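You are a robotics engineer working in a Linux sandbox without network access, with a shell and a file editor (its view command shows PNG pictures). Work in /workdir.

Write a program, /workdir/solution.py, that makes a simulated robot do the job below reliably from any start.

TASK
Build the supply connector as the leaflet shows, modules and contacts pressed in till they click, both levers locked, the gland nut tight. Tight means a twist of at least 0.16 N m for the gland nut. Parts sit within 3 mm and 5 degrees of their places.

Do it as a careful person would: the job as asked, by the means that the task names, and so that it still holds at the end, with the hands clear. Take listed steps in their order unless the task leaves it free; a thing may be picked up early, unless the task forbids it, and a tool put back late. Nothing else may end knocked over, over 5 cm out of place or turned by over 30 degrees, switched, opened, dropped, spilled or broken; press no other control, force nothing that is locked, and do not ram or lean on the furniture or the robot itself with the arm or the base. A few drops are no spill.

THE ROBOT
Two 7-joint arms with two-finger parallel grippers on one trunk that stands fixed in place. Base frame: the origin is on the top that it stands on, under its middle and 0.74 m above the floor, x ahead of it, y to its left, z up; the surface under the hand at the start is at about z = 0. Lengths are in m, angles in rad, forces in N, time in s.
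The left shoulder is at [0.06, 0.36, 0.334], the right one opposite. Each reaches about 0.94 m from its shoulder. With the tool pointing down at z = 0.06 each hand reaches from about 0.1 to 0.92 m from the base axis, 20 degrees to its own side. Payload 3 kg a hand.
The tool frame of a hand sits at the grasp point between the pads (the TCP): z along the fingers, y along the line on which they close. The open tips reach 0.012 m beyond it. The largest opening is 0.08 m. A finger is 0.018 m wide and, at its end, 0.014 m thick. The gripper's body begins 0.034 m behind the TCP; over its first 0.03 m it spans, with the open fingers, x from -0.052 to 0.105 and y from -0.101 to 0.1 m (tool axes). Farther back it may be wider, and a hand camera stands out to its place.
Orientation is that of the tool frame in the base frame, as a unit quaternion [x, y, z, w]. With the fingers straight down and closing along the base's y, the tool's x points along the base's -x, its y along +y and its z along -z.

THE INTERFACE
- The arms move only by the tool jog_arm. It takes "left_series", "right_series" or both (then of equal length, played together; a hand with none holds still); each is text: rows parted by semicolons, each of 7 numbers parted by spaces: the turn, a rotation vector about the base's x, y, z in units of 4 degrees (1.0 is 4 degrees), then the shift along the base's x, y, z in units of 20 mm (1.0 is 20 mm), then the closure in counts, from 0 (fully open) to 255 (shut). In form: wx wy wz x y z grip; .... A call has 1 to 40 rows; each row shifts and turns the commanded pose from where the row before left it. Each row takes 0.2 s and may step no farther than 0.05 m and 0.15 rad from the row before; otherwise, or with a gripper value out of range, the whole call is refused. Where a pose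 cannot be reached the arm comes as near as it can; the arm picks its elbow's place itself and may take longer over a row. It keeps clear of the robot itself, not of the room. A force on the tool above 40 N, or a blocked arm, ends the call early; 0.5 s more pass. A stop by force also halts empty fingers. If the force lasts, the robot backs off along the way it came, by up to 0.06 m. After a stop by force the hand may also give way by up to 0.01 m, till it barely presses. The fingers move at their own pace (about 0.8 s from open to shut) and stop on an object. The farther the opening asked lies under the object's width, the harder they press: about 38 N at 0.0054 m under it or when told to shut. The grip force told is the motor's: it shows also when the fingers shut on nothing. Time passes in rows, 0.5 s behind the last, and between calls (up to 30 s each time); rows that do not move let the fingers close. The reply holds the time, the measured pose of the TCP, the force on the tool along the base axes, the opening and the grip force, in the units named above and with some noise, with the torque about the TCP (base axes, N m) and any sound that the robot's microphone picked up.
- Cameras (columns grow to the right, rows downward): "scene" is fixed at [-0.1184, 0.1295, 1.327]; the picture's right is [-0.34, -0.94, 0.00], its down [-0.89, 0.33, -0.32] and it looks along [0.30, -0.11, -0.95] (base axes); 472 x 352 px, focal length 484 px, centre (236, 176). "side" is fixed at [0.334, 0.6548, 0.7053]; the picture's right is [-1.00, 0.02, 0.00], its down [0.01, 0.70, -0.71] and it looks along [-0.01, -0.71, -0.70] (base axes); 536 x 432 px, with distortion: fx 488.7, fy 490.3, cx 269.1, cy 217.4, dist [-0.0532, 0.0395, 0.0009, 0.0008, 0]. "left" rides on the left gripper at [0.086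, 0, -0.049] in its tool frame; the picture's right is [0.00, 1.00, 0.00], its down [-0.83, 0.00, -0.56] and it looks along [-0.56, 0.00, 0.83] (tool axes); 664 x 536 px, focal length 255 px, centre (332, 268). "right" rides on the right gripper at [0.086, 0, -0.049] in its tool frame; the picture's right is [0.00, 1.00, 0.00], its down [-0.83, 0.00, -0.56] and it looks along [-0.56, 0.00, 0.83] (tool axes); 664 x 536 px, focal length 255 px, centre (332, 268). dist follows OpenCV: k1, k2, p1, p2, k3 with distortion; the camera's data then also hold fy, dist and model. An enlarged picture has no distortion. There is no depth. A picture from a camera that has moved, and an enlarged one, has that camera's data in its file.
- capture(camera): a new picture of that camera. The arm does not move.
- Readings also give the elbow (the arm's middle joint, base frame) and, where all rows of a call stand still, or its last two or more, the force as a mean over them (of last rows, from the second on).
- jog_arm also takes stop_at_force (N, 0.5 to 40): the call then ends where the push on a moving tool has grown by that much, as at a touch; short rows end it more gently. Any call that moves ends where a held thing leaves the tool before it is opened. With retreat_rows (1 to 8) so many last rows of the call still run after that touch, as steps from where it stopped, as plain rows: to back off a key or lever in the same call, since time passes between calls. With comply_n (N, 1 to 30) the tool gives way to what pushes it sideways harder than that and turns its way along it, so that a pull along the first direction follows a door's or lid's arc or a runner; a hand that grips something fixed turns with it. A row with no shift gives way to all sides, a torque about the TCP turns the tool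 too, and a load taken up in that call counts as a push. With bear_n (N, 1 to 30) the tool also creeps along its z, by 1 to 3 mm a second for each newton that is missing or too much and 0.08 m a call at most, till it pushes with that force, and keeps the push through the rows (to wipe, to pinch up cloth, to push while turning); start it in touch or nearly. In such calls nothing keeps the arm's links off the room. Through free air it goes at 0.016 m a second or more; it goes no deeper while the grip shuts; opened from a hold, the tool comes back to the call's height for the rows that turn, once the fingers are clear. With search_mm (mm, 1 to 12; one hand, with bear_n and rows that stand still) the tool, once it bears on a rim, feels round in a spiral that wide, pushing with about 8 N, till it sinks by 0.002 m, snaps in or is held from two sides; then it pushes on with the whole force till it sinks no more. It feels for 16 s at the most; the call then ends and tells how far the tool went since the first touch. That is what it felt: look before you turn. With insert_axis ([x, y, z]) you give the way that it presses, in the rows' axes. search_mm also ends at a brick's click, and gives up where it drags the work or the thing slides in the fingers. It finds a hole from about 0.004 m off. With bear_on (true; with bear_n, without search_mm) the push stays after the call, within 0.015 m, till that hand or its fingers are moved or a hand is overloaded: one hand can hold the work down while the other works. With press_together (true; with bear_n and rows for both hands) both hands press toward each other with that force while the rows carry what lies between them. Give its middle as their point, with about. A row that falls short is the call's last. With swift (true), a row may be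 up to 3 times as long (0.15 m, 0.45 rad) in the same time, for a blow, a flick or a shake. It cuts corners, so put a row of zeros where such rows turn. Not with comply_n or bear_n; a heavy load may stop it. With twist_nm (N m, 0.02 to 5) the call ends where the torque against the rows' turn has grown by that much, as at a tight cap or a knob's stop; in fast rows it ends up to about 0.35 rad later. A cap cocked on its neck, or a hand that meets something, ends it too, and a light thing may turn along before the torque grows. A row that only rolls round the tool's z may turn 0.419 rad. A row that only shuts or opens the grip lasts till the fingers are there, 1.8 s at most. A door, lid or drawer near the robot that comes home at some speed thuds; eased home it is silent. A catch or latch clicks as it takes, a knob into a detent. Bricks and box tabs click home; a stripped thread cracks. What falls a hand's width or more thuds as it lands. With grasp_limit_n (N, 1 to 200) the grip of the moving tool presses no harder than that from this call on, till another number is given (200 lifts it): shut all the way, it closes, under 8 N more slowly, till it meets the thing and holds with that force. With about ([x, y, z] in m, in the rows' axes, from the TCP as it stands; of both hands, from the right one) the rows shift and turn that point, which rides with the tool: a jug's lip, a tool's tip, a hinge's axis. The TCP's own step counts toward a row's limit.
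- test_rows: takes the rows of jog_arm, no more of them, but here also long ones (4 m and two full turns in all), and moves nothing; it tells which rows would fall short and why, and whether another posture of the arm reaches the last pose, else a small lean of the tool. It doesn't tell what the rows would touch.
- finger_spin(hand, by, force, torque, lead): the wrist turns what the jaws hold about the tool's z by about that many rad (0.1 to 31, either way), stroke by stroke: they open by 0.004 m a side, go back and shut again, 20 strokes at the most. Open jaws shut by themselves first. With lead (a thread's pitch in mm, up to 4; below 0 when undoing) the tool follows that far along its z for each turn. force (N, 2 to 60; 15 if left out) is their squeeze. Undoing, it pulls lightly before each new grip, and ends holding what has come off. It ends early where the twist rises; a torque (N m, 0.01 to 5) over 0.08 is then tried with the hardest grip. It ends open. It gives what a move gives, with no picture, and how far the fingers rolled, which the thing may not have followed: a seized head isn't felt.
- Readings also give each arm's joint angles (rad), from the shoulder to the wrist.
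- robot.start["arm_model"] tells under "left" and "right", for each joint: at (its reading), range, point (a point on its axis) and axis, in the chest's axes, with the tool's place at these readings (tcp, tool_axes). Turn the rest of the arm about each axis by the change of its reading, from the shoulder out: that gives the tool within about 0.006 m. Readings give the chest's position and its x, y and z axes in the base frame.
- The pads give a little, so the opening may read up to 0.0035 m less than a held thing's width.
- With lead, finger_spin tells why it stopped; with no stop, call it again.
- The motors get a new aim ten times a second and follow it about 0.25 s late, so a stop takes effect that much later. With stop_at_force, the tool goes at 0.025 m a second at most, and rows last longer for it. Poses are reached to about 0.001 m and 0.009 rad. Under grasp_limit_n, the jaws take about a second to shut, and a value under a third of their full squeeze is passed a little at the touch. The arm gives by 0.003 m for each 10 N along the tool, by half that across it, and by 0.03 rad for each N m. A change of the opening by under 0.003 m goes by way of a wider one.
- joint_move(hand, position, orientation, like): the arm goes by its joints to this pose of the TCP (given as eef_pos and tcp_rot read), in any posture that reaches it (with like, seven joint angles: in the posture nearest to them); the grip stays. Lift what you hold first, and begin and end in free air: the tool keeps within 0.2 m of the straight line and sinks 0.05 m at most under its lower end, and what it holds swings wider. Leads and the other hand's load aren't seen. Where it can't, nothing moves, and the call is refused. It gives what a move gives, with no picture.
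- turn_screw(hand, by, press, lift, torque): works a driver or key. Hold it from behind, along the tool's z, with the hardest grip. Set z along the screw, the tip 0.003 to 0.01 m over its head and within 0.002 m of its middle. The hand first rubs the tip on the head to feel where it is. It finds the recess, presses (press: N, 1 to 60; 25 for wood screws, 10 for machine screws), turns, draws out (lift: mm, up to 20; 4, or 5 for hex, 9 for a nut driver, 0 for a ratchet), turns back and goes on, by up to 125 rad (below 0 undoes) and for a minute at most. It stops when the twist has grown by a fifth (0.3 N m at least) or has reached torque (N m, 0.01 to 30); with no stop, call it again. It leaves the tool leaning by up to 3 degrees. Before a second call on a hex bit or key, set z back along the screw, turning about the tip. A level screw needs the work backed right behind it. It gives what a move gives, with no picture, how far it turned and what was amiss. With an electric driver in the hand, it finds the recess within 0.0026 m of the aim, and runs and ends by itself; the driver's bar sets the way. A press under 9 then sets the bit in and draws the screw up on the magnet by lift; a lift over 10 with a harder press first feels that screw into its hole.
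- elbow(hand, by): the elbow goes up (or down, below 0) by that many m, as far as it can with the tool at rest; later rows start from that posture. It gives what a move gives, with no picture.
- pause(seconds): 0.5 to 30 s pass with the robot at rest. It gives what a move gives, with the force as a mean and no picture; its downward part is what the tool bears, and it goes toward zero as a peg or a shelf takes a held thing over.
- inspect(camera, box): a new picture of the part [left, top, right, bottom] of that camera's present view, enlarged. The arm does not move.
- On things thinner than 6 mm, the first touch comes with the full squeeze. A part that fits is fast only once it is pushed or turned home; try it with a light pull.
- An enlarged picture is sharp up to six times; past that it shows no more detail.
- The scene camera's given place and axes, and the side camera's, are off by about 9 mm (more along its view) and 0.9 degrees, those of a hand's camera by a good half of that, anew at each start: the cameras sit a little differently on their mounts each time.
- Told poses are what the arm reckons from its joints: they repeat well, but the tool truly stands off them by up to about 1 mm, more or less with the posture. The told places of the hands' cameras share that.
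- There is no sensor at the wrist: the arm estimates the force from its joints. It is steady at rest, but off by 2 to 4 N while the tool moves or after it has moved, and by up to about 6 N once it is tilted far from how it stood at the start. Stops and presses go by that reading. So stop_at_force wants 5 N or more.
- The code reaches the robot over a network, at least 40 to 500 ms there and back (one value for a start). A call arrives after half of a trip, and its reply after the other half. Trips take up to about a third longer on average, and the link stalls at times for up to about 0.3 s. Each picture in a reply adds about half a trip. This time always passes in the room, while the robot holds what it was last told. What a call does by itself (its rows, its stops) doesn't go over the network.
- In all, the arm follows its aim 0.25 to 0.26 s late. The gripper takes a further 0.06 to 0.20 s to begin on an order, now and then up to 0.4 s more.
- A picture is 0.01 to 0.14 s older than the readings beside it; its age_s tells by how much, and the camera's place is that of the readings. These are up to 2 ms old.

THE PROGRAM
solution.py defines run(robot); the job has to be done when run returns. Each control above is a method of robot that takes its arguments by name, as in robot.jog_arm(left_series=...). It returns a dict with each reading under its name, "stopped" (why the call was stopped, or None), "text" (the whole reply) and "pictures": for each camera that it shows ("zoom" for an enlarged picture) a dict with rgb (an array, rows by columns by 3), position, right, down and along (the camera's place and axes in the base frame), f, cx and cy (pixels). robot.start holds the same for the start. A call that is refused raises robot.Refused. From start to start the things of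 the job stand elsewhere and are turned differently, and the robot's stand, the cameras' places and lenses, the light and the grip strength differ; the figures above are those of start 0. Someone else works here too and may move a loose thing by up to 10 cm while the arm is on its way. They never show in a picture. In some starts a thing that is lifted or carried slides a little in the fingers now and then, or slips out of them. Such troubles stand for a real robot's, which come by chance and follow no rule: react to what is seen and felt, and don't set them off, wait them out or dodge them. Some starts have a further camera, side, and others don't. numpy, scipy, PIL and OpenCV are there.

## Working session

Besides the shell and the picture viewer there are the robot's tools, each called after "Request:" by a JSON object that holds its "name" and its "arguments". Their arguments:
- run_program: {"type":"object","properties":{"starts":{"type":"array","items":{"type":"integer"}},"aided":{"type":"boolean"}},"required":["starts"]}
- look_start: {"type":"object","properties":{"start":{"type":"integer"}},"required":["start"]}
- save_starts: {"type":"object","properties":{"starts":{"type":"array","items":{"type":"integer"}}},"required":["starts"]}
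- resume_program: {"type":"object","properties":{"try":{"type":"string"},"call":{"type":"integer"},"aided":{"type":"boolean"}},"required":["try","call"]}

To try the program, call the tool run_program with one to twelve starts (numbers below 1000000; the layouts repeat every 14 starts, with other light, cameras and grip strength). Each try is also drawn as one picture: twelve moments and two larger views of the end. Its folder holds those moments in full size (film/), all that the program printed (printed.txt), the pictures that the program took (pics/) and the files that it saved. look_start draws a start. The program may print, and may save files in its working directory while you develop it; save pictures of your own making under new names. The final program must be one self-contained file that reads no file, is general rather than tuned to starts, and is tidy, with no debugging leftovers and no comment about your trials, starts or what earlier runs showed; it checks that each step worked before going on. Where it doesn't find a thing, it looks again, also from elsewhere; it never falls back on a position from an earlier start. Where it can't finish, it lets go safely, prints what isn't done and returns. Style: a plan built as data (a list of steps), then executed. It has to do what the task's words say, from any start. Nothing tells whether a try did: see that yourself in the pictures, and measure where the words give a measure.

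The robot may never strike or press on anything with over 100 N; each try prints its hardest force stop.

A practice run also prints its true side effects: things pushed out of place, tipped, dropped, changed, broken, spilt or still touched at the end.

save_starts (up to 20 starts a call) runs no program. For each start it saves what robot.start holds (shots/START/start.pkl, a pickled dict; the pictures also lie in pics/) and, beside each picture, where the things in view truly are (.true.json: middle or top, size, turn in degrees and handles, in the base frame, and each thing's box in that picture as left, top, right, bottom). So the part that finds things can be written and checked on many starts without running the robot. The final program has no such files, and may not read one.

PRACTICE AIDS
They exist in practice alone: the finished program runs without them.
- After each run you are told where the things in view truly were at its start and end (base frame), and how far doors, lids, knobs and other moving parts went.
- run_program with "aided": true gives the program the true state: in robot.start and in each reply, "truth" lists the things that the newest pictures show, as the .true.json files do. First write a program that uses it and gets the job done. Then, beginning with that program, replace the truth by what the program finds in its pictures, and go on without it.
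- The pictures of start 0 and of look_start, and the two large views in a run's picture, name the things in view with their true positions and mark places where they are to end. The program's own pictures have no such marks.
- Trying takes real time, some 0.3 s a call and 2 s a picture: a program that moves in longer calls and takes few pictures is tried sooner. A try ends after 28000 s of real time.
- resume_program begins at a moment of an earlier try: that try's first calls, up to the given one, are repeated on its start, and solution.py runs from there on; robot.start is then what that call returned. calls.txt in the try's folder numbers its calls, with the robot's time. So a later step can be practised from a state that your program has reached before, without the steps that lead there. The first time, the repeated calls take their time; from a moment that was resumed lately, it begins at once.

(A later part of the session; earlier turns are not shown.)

```bash
cd /workdir && wc -l src/*.py && cat w/build.sh && cat src/a_head.py src/b_kin.py
```

```text
   160 src/a_head.py
   137 src/b_kin.py
   179 src/c_parts.py
   211 src/d_sight.py
   125 src/e_paths.py
   272 src/f_cell.py
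   205 src/g_find.py
   309 src/g_survey.py
   154 src/h_grasps.py
   426 src/i_skills.py
   102 src/z_plan.py
  2280 total
#!/bin/bash
# build.sh            -> w/lib.py
# build.sh final      -> solution.py without hooks
# build.sh dev [file] -> solution.py with hooks (and a driver)
cd /workdir; cat src/[a-z]_*.py > w/lib.py
if [ "$1" = final ]; then grep -v '^ *DEBUG(' w/lib.py > solution.py; fi
if [ "$1" = dev ]; then cat w/lib.py w/dev.py $2 w/tail.py > solution.py; fi
cat >> w/lib.py <<'F'

DEBUG=print
def show(P): return '%s yaw %.2f tilt %.2f'%(np.round(P.p*1e3,2),np.arctan2(P.R[1,0],P.R[0,0])/DEG,np.arccos(np.clip(P.R[2,2],-1,1))/DEG)
F
"""Builds the supply connector shown on the leaflet with a two-armed robot.

The hand cameras are calibrated on the housing, the bench is surveyed, and the
plan (PLAN, at the end) is carried out step by step. Every part is found by
fitting its shape to the edges in the pictures, is looked at again in the
fingers before it is fitted, and is checked in its place afterwards.
Lengths are in m, angles in rad, unless a name or a comment says otherwise.
"""
from dataclasses import dataclass, field
from functools import cache
from itertools import product

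import cv2
import numpy as np
from scipy import ndimage
from scipy.optimize import least_squares, linear_sum_assignment
from scipy.spatial.transform import Rotation

MM = 1e-3
DEG = np.pi / 180
X, Y, Z = np.eye(3)
HANDS = ("left", "right")


class Trouble(Exception):
    """A try did not work; the step may be tried again."""


class Lost(Trouble):
    """A part is no longer where it was thought to be."""


# ---------------------------------------------------------------- geometry

def rot(axis, angle):
    """Rotation matrices about a unit axis, for one angle or an array of them."""
    cross = np.cross(np.eye(3), axis)
    angle = np.asarray(angle, float)[..., None, None]
    return np.eye(3) + np.sin(angle) * cross + (1 - np.cos(angle)) * (cross @ cross)


def turn(vector):
    return Rotation.from_rotvec(vector).as_matrix()


def turn_of(matrix):
    return Rotation.from_matrix(matrix).as_rotvec()


def unit(vector):
    return vector / np.maximum(np.linalg.norm(vector, axis=-1, keepdims=True), 1e-12)


def angle_between(a, b):
    return float(np.arccos(np.clip(unit(a) @ unit(b), -1, 1)))


@dataclass
class Pose:
    p: np.ndarray = field(default_factory=lambda: np.zeros(3))
    R: np.ndarray = field(default_factory=lambda: np.eye(3))

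    def __post_init__(self):
        self.p = np.array(self.p, float)

    def __mul__(self, other):
        return Pose(self.p + self.R @ other.p, self.R @ other.R)

    def __call__(self, points):
        return np.asarray(points) @ self.R.T + self.p

    def inv(self):
        return Pose(-self.R.T @ self.p, self.R.T)

    def shifted(self, shift):
        return Pose(self.p + shift, self.R)

    def turned(self, vector, about):
        return Pose(about + turn(vector) @ (self.p - about), turn(vector) @ self.R)

    def gap(self, other):
        """Distance and angle to another pose."""
        return np.linalg.norm(self.p - other.p), np.linalg.norm(turn_of(self.R @ other.R.T))


def pointing_down(yaw, lean=0.0, roll=0.0):
    """Tool axes with the fingers down; lean is about the closing line, roll across it."""
    return rot(Z, yaw) @ rot(Y, np.pi + lean) @ rot(X, roll)


class Solids:
    """Boxes and upright cylinders, each with a pose and half sizes."""

    def __init__(self, items=()):
        self.items = list(items)
        self.p = np.array([pose.p for pose, _, _ in self.items]).reshape(-1, 3)
        self.R = np.array([pose.R for pose, _, _ in self.items]).reshape(-1, 3, 3)
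        self.half = np.array([half for _, half, _ in self.items]).reshape(-1, 3)
        self.round = np.array([is_round for _, _, is_round in self.items], bool)

    def __add__(self, other):
        return Solids(self.items + other.items)

    def placed(self, pose):
        return Solids((pose * own, half, is_round) for own, half, is_round in self.items)

    def distance(self, points, horizon=np.inf):
        """Signed distance of each point to the nearest solid, exact up to the horizon."""
        flat = points.reshape(-1, 3)
        nearest = np.full(len(flat), horizon)
        reach = np.abs(self.R * self.half[:, None]).sum(2) + horizon
        for p, R, half, is_round, extent in zip(self.p, self.R, self.half, self.round, reach):
            near = np.flatnonzero(np.abs(flat[:, 2] - p[2]) < extent[2])
            near = near[(np.abs(flat[near, :2] - p[:2]) < extent[:2]).all(1)]
            if not len(near):
                continue
            local = (flat[near] - p) @ R
            excess = np.abs(local) - half
            if is_round:
                excess = np.c_[np.hypot(local[:, 0], local[:, 1]) - half[0], excess[:, 2]]
            gap = np.linalg.norm(np.maximum(excess, 0), axis=1) + np.minimum(excess.max(1), 0)
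            nearest[near] = np.minimum(nearest[near], gap)
        return nearest.reshape(points.shape[:-1])

    def hide(self, points, eye, shrink=0.3 * MM):
        """Whether a solid lies between each point and the eye."""
        half = self.half[:, None] - shrink
        start = (eye - self.p)[:, None] @ self.R
        ray = (points - eye) @ self.R + 1e-12
        one, other = (-half - start) / ray, (half - start) / ray
        enter, leave = np.minimum(one, other).max(2), np.maximum(one, other).min(2)
        if self.round.any():
            k = self.round
            a, b = (ray[k, :, :2] ** 2).sum(2), (ray[k, :, :2] * start[k, :, :2]).sum(2)
            root = np.sqrt(np.maximum(b * b - a * ((start[k, :, :2] ** 2).sum(2) - half[k, :, 0] ** 2), 0))
            enter[k], leave[k] = np.maximum(enter[k], (-b - root) / a), np.minimum(leave[k], (-b + root) / a)
        return ((enter < leave) & (enter < 1) & (leave > 0)).any(0)

    def lowest(self):
        slant = np.abs(self.R[:, 2])
        across = np.where(self.round, self.half[:, 0] * np.hypot(slant[:, 0], slant[:, 1]), (slant * self.half)[:, :2].sum(1))
        return (self.p[:, 2] - across - slant[:, 2] * self.half[:, 2]).min()

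    def near_line(self, a, b, width):
        """The solids that may come within a width of the line from a to b."""
        along = np.clip((self.p - a) @ (b - a) / max((b - a) @ (b - a), 1e-12), 0, 1)
        gap = np.linalg.norm(a + along[:, None] * (b - a) - self.p, axis=1) - np.linalg.norm(self.half, axis=1)
        return Solids(item for item, is_near in zip(self.items, gap < width) if is_near)


def block(x, y, z):
    """A box from its extents in mm; a single number stands for plus and minus that."""
    low, high = np.array([e if np.ndim(e) else (-e, e) for e in (x, y, z)], float).T * MM
    return Solids([(Pose((low + high) / 2), (high - low) / 2, False)])


def post(radius, z, at=(0, 0)):
    """An upright cylinder, in mm."""
    centre = np.array([*at, (z[0] + z[1]) / 2]) * MM
    return Solids([(Pose(centre), np.array([radius, radius, (z[1] - z[0]) / 2]) * MM, True)])


# -------------------------------------------------------------------- arms

JOINT_LOW = np.array([-2.862, -1.728, -2.862, 0.105, -2.862, -0.576, -3.648])
JOINT_HIGH = np.array([2.862, 1.728, 2.862, 3.037, 2.862, 3.124, 2.077])
SHOULDER = np.array([0.06, -0.36, 0.334])
UPPER_ARM = np.array([0.0825, 0, 0.316])
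FOREARM = np.array([-0.0825, 0, 0.384])
WRIST = np.array([-0.088, 0, 0.2068])
MIRROR = {"right": np.array([1.0, 1, 1]), "left": np.array([1.0, -1, 1])}
CAMERA = Pose([0.08585, 0, -0.04947], rot(Y, -34.21 * DEG) @ rot(Z, 90 * DEG))


def beads(a, b, radius, count):
    """Spheres (x, y, z, radius) along a line given in mm."""
    return np.c_[np.linspace(a, b, count), np.full(count, radius)] * MM


LINK_SPHERES = [
    np.r_[beads((0, 0, -190), (0, -35, -75), 57, 3), beads((0, -70, 0), (0, -40, 0), 60, 2)],
    np.r_[beads((0, 70, 0), (0, 40, 0), 60, 2), beads((0, 35, 75), (0, 0, 160), 57, 3)],
    np.r_[beads((0, 0, -110), (0, 0, -70), 57, 2), beads((42, 35, -35), (82, 55, 0), 57, 2)],
    np.r_[beads((0, -55, 0), (-42, -35, 40), 57, 2), beads((-82, 0, 80), (-82, 0, 120), 57, 2)],
    np.r_[beads((0, 0, -230), (0, 15, -205), 56, 2), beads((0, 62, -170), (0, 92, -60), 36, 5),
          beads((0, 80, 0), (0, 50, 0), 52, 2)],
    np.r_[beads((0, 0, 0), (-45, 0, 0), 50, 2), beads((-88, 0, -45), (-88, 0, 25), 48, 3)],
    np.r_[beads((0, 0, -140), (0, 0, -140), 50, 1), beads((0, -72, -115), (0, 72, -115), 33, 4),
          beads((0, -72, -65), (0, 72, -65), 35, 4), beads((-38, 0, -58), (92, 0, -62), 22, 4),
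          beads((0, -45, -8), (0, 45, -8), 22, 4)],
]
LINK_OF = np.concatenate([np.full(len(spheres), link) for link, spheres in enumerate(LINK_SPHERES)])
LINK_RADII = np.concatenate(LINK_SPHERES)[:, 3]
HAND_SPHERES = np.concatenate([
    beads((0, 0, -150), (0, 0, -125), 46, 2), beads((0, -78, -122), (0, 78, -122), 24, 6),
    beads((0, -80, -80), (0, 80, -80), 25, 8), beads((0, -30, -80), (0, 30, -80), 32, 3),
    *[beads((x, -91, -46), (x, 91, -46), 12, 14) for x in (-9, 9)],
    *[beads((-43, y, -68), (-43, y, -51), 11, 2) for y in (-9, 9)],
    beads((35, 0, -86), (70, 0, -72), 9, 3), beads((92, -4, -62), (92, 4, -62), 18, 2)])
FINGER_SPHERES = np.concatenate([
    *[beads((x, y, -2), (x, y, 9), 3.6, 4) for x in (-5.6, 0, 5.6) for y in (3.5, 11)],
    *[beads((x, 13, -8), (x, 20, -21), 5, 4) for x in (-5, 5)], beads((0, 16, -27), (0, 16, -27), 11, 1)])


def link_frames(hand, q):
    """Origins and axes of the six links and the tool for joint angles q (..., 7)."""
    axes, R = [], np.eye(3)
    for joint, axis in enumerate((Z, Y, Z, Y, Z, Y, Z)):
        R = R @ rot(axis, q[..., joint])
        axes.append(R)
    shoulder = np.broadcast_to(SHOULDER, q.shape[:-1] + (3,))
    elbow = shoulder + axes[2] @ UPPER_ARM
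    wrist = elbow + axes[3] @ FOREARM
    origins = [shoulder, shoulder, shoulder + axes[2][..., 2] * UPPER_ARM[2], elbow, wrist, wrist,
               wrist + axes[5] @ WRIST]
    return [(p * MIRROR[hand], R * MIRROR[hand][:, None]) for p, R in zip(origins, axes)]


def tool_frames(hand, q):
    p, R = link_frames(hand, q)[-1]
    return p, R * MIRROR[hand]


def postures(hand, tool, count=90, last_joint=None):
    """Joint angles that put the tool at a pose, for a spread of angles of the last joint."""
    mirror = MIRROR[hand]
    q7 = np.linspace(JOINT_LOW[6], JOINT_HIGH[6], count) if last_joint is None else last_joint
    R6 = (tool.R * np.outer(mirror, mirror)) @ rot(Z, -q7)
    back = np.einsum("nji,nj->ni", R6, SHOULDER - tool.p * mirror + R6 @ WRIST)
    upper, fore = np.linalg.norm(UPPER_ARM), np.linalg.norm(FOREARM)
    cos_elbow = ((back ** 2).sum(1) - upper ** 2 - fore ** 2) / (2 * upper * fore)
    q4 = np.arccos(np.clip(cos_elbow, -1, 1)) + np.arctan2(*UPPER_ARM[::2]) - np.arctan2(*FOREARM[::2])
    seen = -(rot(Y, -q4) @ UPPER_ARM + FOREARM)
    sin_q5 = -back[:, 1] / seen[:, 0]
    valid = (np.abs(cos_elbow) < 1) & (np.abs(sin_q5) < 1)
    near = np.arcsin(np.clip(sin_q5, -1, 1))
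    found = []
    for q5 in (near, np.copysign(np.pi, near) - near):
        q6 = np.arctan2(seen[:, 0] * np.cos(q5), seen[:, 2]) - np.arctan2(back[:, 0], back[:, 2])
        q6 = (q6 + 1) % (2 * np.pi) - 1
        R3 = R6 @ rot(Y, -q6) @ rot(Z, -q5) @ rot(Y, -q4)
        for sign in (1, -1):
            q1 = np.arctan2(sign * R3[:, 1, 2], sign * R3[:, 0, 2])
            q2 = sign * np.arccos(np.clip(R3[:, 2, 2], -1, 1))
            q3 = np.arctan2(sign * R3[:, 2, 1], -sign * R3[:, 2, 0])
            found.append(np.c_[q1, q2, q3, q4, q5, q6, q7][valid])
    q = np.concatenate(found)
    return q[joint_room(q) > 0]


def joint_room(q):
    return np.minimum(q - JOINT_LOW, JOINT_HIGH - q).min(-1)


def follow(hand, q, tool):
    """Moves postures q (n, 7) as little as possible to a nearby tool pose; also tells which got there."""
    q = q.copy()
    twist = MIRROR[hand].prod()
    for _ in range(6):
        frames = link_frames(hand, q)
        p, R = frames[-1][0], frames[-1][1] * MIRROR[hand]
        error = np.c_[tool.p - p, 0.5 * np.cross(R.transpose(0, 2, 1), tool.R.T).sum(1)]
        axes = np.stack([R_[..., k] for (_, R_), k in zip(frames, (2, 1, 2, 1, 2, 1, 2))], 1) * twist
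        levers = p[:, None] - np.stack([origin for origin, _ in frames], 1)
        jacobian = np.concatenate([np.cross(axes, levers), axes], 2)
        normal = jacobian.transpose(0, 2, 1) @ jacobian + 1e-4 * np.eye(6)
        q += np.clip((jacobian @ np.linalg.solve(normal, error[..., None]))[..., 0], -0.3, 0.3)
    return q, (np.linalg.norm(error[:, :3], axis=1) < MM) & (np.linalg.norm(error[:, 3:], axis=1) < 0.01)


def finger_spheres(opening):
    one = FINGER_SPHERES + [0, opening / 2, 0, 0]
    return np.r_[one, one * [1, -1, 1, 1]]


def carried(spheres, p, R):
    """Centres of spheres that ride on frames p (..., 3), R (..., 3, 3)."""
    return p[..., None, :] + spheres[:, :3] @ np.swapaxes(R, -1, -2)


def arm_spheres(frames):
    """Centres (..., n, 3) of the spheres round an arm's links and, roughly, its hand."""
    return np.concatenate([carried(spheres, p, R) for spheres, (p, R) in zip(LINK_SPHERES, frames)], -2)


def arm_feet():
    feet = Solids()
    for side in (360, -360):
        feet += post(70, (0, 60), (60, side)) + post(60, (0, 145), (60, side))
        feet += block((-95, 82), (side - 95, side + 95), (0, 20))
        feet += block((-85, 30), (side - 65, side + 65), (0, 85))
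    return feet


FEET = arm_feet()
STAND = (post(48, (0, 90)) + block((-110, 69), 26, (84, 108))
         + Solids([(Pose([-0.085, 0, 0.51], rot(Y, -0.19)), np.array([0.016, 0.016, 0.42]), True)]))
```

```bash
cd /workdir && cat src/c_parts.py src/e_paths.py
```

```text
# ------------------------------------------------------------------- parts
# Every part has its origin in the middle of its foot and the housing's axes
# when it is fitted: x across the housing, y along it towards the red key.

def outline(x, y, z):
    """The four level edges of a rectangle, in mm."""
    (x0, x1), (y0, y1) = (e if np.ndim(e) else (-e, e) for e in (x, y))
    corners = np.array([[x0, y0, z], [x1, y0, z], [x1, y1, z], [x0, y1, z]])
    return np.stack([corners, np.roll(corners, -1, 0)], 1) * MM


def uprights(lower, upper):
    return np.stack([lower[:, 0], upper[:, 0]], 1)


def cuboid(x, y, z):
    lower, upper = outline(x, y, z[0]), outline(x, y, z[1])
    return np.r_[lower, upper, uprights(lower, upper)]


def polygon(radius, z, sides=24, at=(0, 0), phase=0.0):
    angles = phase + np.arange(sides) * 2 * np.pi / sides
    corners = np.c_[at[0] + radius * np.cos(angles), at[1] + radius * np.sin(angles), np.full(sides, z)]
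    return np.stack([corners, np.roll(corners, -1, 0)], 1) * MM


def walls(outer, inner, z):
    """Four boxes that enclose an opening; outer and inner are half sizes in mm."""
    boxes = Solids()
    for sign in (-1, 1):
        boxes += block(sorted((sign * inner[0], sign * outer[0])), outer[1], z)
        boxes += block(outer[0], sorted((sign * inner[1], sign * outer[1])), z)
    return boxes


@dataclass
class Shape:
    solids: Solids
    edges: np.ndarray
    barrels: tuple = ()     # (radius, z0, z1) in mm of round walls, whose outline depends on the view
    symmetry: int = 2       # how many turns about z leave it the same; 0 for round

    def __post_init__(self):
        corners = self.edges.reshape(-1, 3)
        self.middle = (corners.min(0) + corners.max(0)) / 2
        self.radius = np.linalg.norm(corners - self.middle, axis=1).max()
        points = np.concatenate([np.linspace(a, b, int(np.linalg.norm(b - a) / 0.015) + 2) for a, b in self.edges])
        self.skin = points[np.unique(np.round(points / (8 * MM)), axis=0, return_index=True)[1]]

    def narrowed(self, share):
        scale = np.array([share, 1, 1])
        solids = Solids((Pose(pose.p * scale), half * scale, False) for pose, half, _ in self.solids.items)
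        return Shape(solids, self.edges * scale)

    def lines(self, eye):
        """The edges and the outlines of the round walls as seen from a point, in the part's own axes."""
        lines = [self.edges]
        for radius, *heights in self.barrels:
            spread = np.arccos(min(1, radius * MM / max(np.hypot(*eye[:2]), MM)))
            for angle in np.arctan2(eye[1], eye[0]) + np.array([-spread, spread]):
                lines.append(np.array([[[radius * np.cos(angle), radius * np.sin(angle), z] for z in heights]]) * MM)
        return np.concatenate(lines)


MODULES = ("beige module", "blue module", "black module", "green module", "orange module", "white module")
POCKET_PITCH = 20.6 * MM
HOLE_OFFSET = 7.5 * MM


def module_shape(columns=0, rows=0, bore=0.0):
    edges = [cuboid(15, 9, (0.7, 35.4)), outline(14.4, 8.4, 36)]
    for column, row in product(range(columns), range(rows)):
        edges.append(polygon(bore, 36.1, 8, (26.6 * ((column + 0.5) / columns - 0.5), 14.6 * ((row + 0.5) / rows - 0.5))))
    return Shape(block(15, 9, (0, 35.4)) + block(14.4, 8.4, (0, 36)), np.concatenate(edges))


def frame_shape():
    solids = walls((19.3, 64.8), (15.3, 60.8), (0, 16.5)) + block(19.3, 64.8, (0, 3))
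    solids += walls((19.3, 64.8), (16.8, 62.3), (0, 18)) + block((-19.3, 0), (64, 72.8), (0, 18))
    edges = [cuboid(19.3, 64.8, (0, 18)), outline(16.7, 62.3, 18), cuboid((-19.3, -0.2), (64.8, 72.8), (0, 18))]
    for y in np.arange(-2, 3) * POCKET_PITCH / MM:
        solids += block(19.3, (y - 1, y + 1), (0, 16.4))
        edges.append(outline(15.3, (y - 1, y + 1), 16.2)[::2])
    return Shape(solids, np.concatenate(edges), symmetry=1)


def housing_shape():
    solids = block(58.8, 133.8, (0, 10)) + block(60, 135, (0, 8)) + block(29, 82.6, (0, 34))
    solids += block(27, 80.6, (0, 36)) + block(22, 75, (36, 40)) + walls((23, 76.6), (20, 73.6), (36, 47.6))
    solids += block((1, 20), (65.6, 73.6), (36, 47.6)) + block(20, (-73.6, -65.6), (36, 47.6))
    edges = [outline(58.8, 133.8, 10), outline(60, 135, 0.5), outline(29, 82.6, 10), outline(29, 82.6, 34),
             outline(27, 80.6, 36), outline(23, 76.6, 47.4), outline(20, (-65.6, 73.6), 47.4),
             outline((1, 20), (65.6, 73.6), 47.5)]
    edges += [outline((-51.2, -42.4), (y - 8.7, y + 8.7), 10.1) for y in (np.arange(6) - 2.5) * 20.6]
    edges += [polygon(4.3, 10.7, 8, (x, y)) for x in (-48, 48) for y in (-120.3, 120.3)]
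    return Shape(solids, np.concatenate(edges), symmetry=1)


def nut_shape():
    lower, upper = polygon(19.63, 0, 6, phase=30 * DEG), polygon(19.63, 14, 6, phase=30 * DEG)
    solids = post(16.4, (0, 22)) + post(14.5, (0, 25)) + post(11, (0, 26))
    for sixth in range(3):
        solids += block(17, 9.8, (0, 14)).placed(Pose(R=rot(Z, sixth * 60 * DEG)))
    edges = np.r_[lower, upper, uprights(lower, upper), polygon(15.2, 24.5), polygon(6, 26, 16)]
    return Shape(solids, edges, ((16.6, 14, 21),), 6)


def hood_shape():
    solids = block(27.7, 81.2, (0, 62.6)) + block(25.2, 78.7, (0, 66)) + post(13.9, (66, 80))
    solids += block(35, (57, 63), (13, 19)) + block(35, (-63, -57), (13, 19))
    edges = np.r_[cuboid(27.7, 81.2, (0, 62.8)), outline(24.7, 78.2, 66), polygon(13.9, 80), polygon(11, 80)]
    return Shape(solids, edges, ((13.9, 67, 79),))


def rack_shape():
    solids, edges = block(20, 45, (0, 5)), [cuboid(20, 45, (0, 4.5))]
    for y in (-22, 22):
        solids += (walls((9, 9), (5.4, 5.4), (0, 17)) + block(9, 9, (0, 6))).placed(Pose(Y * y * MM))
        edges += [outline(9, (y - 9, y + 9), 17), outline(5.4, (y - 5.4, y + 5.4), 17)]
    return Shape(solids, np.concatenate(edges))


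def leaflet_shape():
    sheet = Pose(R=rot(Y, 26.8 * DEG))
    lines = [[[0, -210, z], [0, 210, z]] for z in (0, 99, 188, 297)]
    lines += [[[0, y, 0], [0, y, 275]] for y in (-210, -100, 0, 100, 210)]
    solids = block((0, 6), 210, (0, 297)).placed(sheet) + block((125, 195), 210, (0, 250))
    return Shape(solids, sheet(np.array(lines) * MM), symmetry=1)


LEVERS = {"left lever": 0.0, "right lever": np.pi}
LEVER_TRAVEL = 48 * DEG
ROLLER = Pose([0, 58 * MM, 3 * MM], rot(Y, 90 * DEG))


def lever_shape():
    """A locking lever, in the axes of the roller that is its handle."""
    arms = Solids()
    for x in ((29, 33.5), (-33.5, -29)):
        arms += block(x, (-6, 60), 7) + block(x, (0, 38), 4.5).placed(Pose([0, 52 * MM, 4 * MM], rot(X, 134 * DEG)))
    return Shape(post(7, (-30, 30)) + arms.placed(ROLLER.inv()), np.r_[polygon(7, -29, 8), polygon(7, 29, 8)],
                 ((7, -28, 28),), 1)


def lever_pose(name, angle):
    """A lever in the housing's axes, raised from its open position by an angle."""
    return Pose(R=rot(Z, LEVERS[name])) * Pose([0, 60 * MM, 23 * MM], rot(X, angle)) * ROLLER


SHAPES = {
    "housing": housing_shape(),
    "lever": lever_shape(),
    "frame": frame_shape(),
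    "module": module_shape(),
    "beige module": module_shape(6, 3, 0.9),
    "blue module": module_shape(3, 1, 2.5),
    "green module": module_shape(4, 2, 1.15),
    "orange module": module_shape(3, 2, 1.55),
    "white module": module_shape(2, 1, 3.05),
    "black module": Shape(block(15, 9, (0, 36)), np.r_[cuboid(15, 9, (1, 36)), outline((2, 13), 5.5, 36),
                                                        outline((-13, -2), 5.5, 36)]),
    "contact": Shape(post(5.5, (16, 33.2)) + post(4.5, (16, 34)) + post(4, (1, 16)) + post(2.8, (0, 16)),
                     np.r_[polygon(3.65, 34, 12), polygon(5.5, 33, 16), polygon(5.5, 16, 16), polygon(4, 1.2, 12)],
                     ((5.5, 16, 33), (4, 1.2, 16)), 0),
    "gasket": Shape(walls((28.6, 82.1), (23.4, 76.9), (0, 6)),
                    np.r_[cuboid(28.6, 82.1, (0, 6)), outline(23.4, 76.9, 4.6), outline(23.4, 76.9, 1.4)]),
    "hood": hood_shape(),
    "plug": Shape(post(9.4, (0, 23.5)), np.r_[polygon(9.4, 1.2), polygon(9.4, 22.6), polygon(8, 24)],
                  ((9.4, 2, 22),), 0),
    "nut": nut_shape(),
    "rack": rack_shape(),
    "rest": Shape(block(40, (47, 57), (0, 10)) + block(40, (-57, -47), (0, 10)) + block(6, 47, (0, 4)),
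                  np.r_[cuboid(40, (47, 57), (0, 9.5)), cuboid(40, (-57, -47), (0, 9.5)), outline(6, 47, 4)[1::2]]),
    "tray": Shape(block(75, 115, (0, 4)) + walls((75, 115), (71, 111), (0, 12)),
                  np.r_[cuboid(75, 115, (0, 12)), outline(71, 111, 12), outline(71, 111, 4)]),
    "leaflet": leaflet_shape(),
}


# ------------------------------------------------------------------- paths

JOINT_WEIGHT = np.array([1.0, 1.0, 0.8, 1.0, 0.5, 0.5, 0.3])
ROOMY = 0.03


def sphere_gap(a, radii_a, b, radii_b):
    """Smallest gap between two sets of spheres, for each of a number of postures."""
    squares = (a ** 2).sum(-1)[..., None] + (b ** 2).sum(-1)[..., None, :] - 2 * a @ np.swapaxes(b, -1, -2)
    return (np.sqrt(np.maximum(squares, 0)) - radii_a[:, None] - radii_b).min((-1, -2))


class Space:
    """What one arm has to keep clear of. A slack is the room left beyond the safety margin, up to ROOMY."""

    def __init__(self, hand, things, other_arm, opening, load=None):
        self.hand, self.other_arm, self.opening = hand, other_arm, opening
        self.things = things
        self.load = np.zeros((0, 4)) if load is None else load

    def solid_slack(self, solids, centres, radii, margin):
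        return (solids.distance(centres, radii.max(initial=0) + margin + ROOMY) - radii - margin).min(-1, initial=ROOMY)

    def tool_slack(self, p, R, opening=None):
        fingers = finger_spheres(self.opening if opening is None else opening)
        return np.minimum.reduce([
            self.solid_slack(solids, carried(spheres, p, R), spheres[:, 3], margin) for solids, spheres, margin in (
                (self.things, HAND_SPHERES, 3 * MM), (self.things, np.r_[fingers, self.load], 0.7 * MM),
                (FEET, HAND_SPHERES, 44 * MM), (FEET + STAND, np.r_[HAND_SPHERES, fingers, self.load], 8 * MM))])

    def arm_slack(self, q):
        centres = arm_spheres(link_frames(self.hand, q))
        links, outer, moving = (LINK_OF > 0) & (LINK_OF < 6), (LINK_OF > 1) & (LINK_OF < 6), LINK_OF > 0
        inner, far = LINK_OF < 2, LINK_OF > 4
        return np.minimum.reduce([
            self.solid_slack(self.things, centres[:, links], LINK_RADII[links], 15 * MM),
            self.solid_slack(STAND, centres[:, outer], LINK_RADII[outer], 15 * MM),
            self.solid_slack(FEET, centres[:, outer], LINK_RADII[outer], 40 * MM),
            sphere_gap(centres[:, moving], LINK_RADII[moving], self.other_arm, LINK_RADII) - 40 * MM,
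            sphere_gap(centres[:, inner], LINK_RADII[inner], centres[:, far], LINK_RADII[far]) - 25 * MM,
            (joint_room(q) - 0.04) * 0.2])

    def slack(self, q):
        return np.minimum(self.arm_slack(q), self.tool_slack(*tool_frames(self.hand, q)))

    def postures_along(self, poses):
        """Postures at the last of some poses from which straight moves pass through them all, and their slack."""
        q = postures(self.hand, poses[0], 60)
        slack = np.full(len(q), ROOMY)
        for pose in [poses[0], *stages(poses)]:
            if len(q):
                q, arrived = follow(self.hand, q, pose)
                slack = np.minimum(slack, self.arm_slack(q))
                q, slack = q[arrived & (slack > 0)], slack[arrived & (slack > 0)]
        return q, slack


def between(a, b, share):
    return Pose(a.p + (b.p - a.p) * share, turn(turn_of(b.R @ a.R.T) * share) @ a.R)


def stages(poses, shift=0.04, angle=0.3):
    """Closely spaced poses along straight moves through some poses, without the first."""
    for a, b in zip(poses, poses[1:]):
        count = int(np.ceil(max(np.divide(a.gap(b), (shift, angle)).max(), 1)))
        yield from (between(a, b, (k + 1) / count) for k in range(count))


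def travel(a, b):
    return np.linalg.norm((a - b) * JOINT_WEIGHT, axis=-1)


def find_path(space, start, goals, headroom, tries=40):
    """Postures that lead by straight joint moves from the start to one of the goals, or None.

    Trees grow from both ends until they meet. The tool rises at most by the headroom above the higher end.
    """
    ends = np.r_[[start], goals]
    end_slacks = space.slack(ends) - MM
    highest = tool_frames(space.hand, ends)[0][:, 2].max()
    ceiling = max(min(highest + headroom, 0.6), highest + 0.04)

    def free_part(a, b):
        q = np.linspace(a, b, int(np.abs(b - a).max() / 0.03) + 2)
        wanted = np.minimum((end_slacks + 0.025 * travel(q[:, None], ends)).min(1), 0.6 * ROOMY)
        free = (space.slack(q) >= wanted) & (tool_frames(space.hand, q)[0][:, 2] < ceiling)
        return (b, True) if free.all() else (q[max(free.argmin() - 3, 0)], False)

    def shortened(path):
        last = next(k for k in range(len(path) - 1, 0, -1) if k == 1 or free_part(path[0], path[k])[1])
        return [path[last]] + (shortened(path[last:]) if last < len(path) - 1 else [])

    for goal in goals:
        if free_part(start, goal)[1]:
            return [goal]
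    trees = [[[start]], [[goal] for goal in goals]]
    random = np.random.default_rng(tries)
    for attempt in range(tries):
        goal = goals[random.integers(len(goals))]
        aim = start + (goal - start) * random.uniform(0.2, 0.8)
        aim = np.clip(aim + random.normal(0, 0.1 + attempt / 120, 7) / JOINT_WEIGHT ** 0.5, JOINT_LOW, JOINT_HIGH)
        if attempt % 3 < 2:
            p, R = tool_frames(space.hand, aim)
            lifted = Pose([*p[:2], min(ceiling - 0.03, random.uniform(0.15, 0.45))], R)
            aim = np.clip(follow(space.hand, aim[None], lifted)[0][0], JOINT_LOW + 0.15, JOINT_HIGH - 0.15)
        grown = {}
        for side in (attempt % 2, 1 - attempt % 2):
            branch = min(trees[side], key=lambda path: travel(path[-1], aim))
            aim, met = free_part(branch[-1], aim)
            grown[side] = branch + [aim]
            trees[side].append(grown[side])
        if met:
            return shortened(grown[0] + grown[1][-2::-1])
    return None


def gentle_legs(hand, a, b):
    """Splits a joint move until the tool stays close to the straight line of each leg."""
    p = tool_frames(hand, np.linspace(a, b, 11))[0]
    bulge = np.linalg.norm(p - np.linspace(p[0], p[-1], 11), axis=1).max()
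    if bulge < 0.06 and p[:, 2].min() > p[[0, -1], 2].min() - 0.02 and np.abs(b - a).max() < 1.6:
        return [b]
    return gentle_legs(hand, a, (a + b) / 2) + gentle_legs(hand, (a + b) / 2, b)
```

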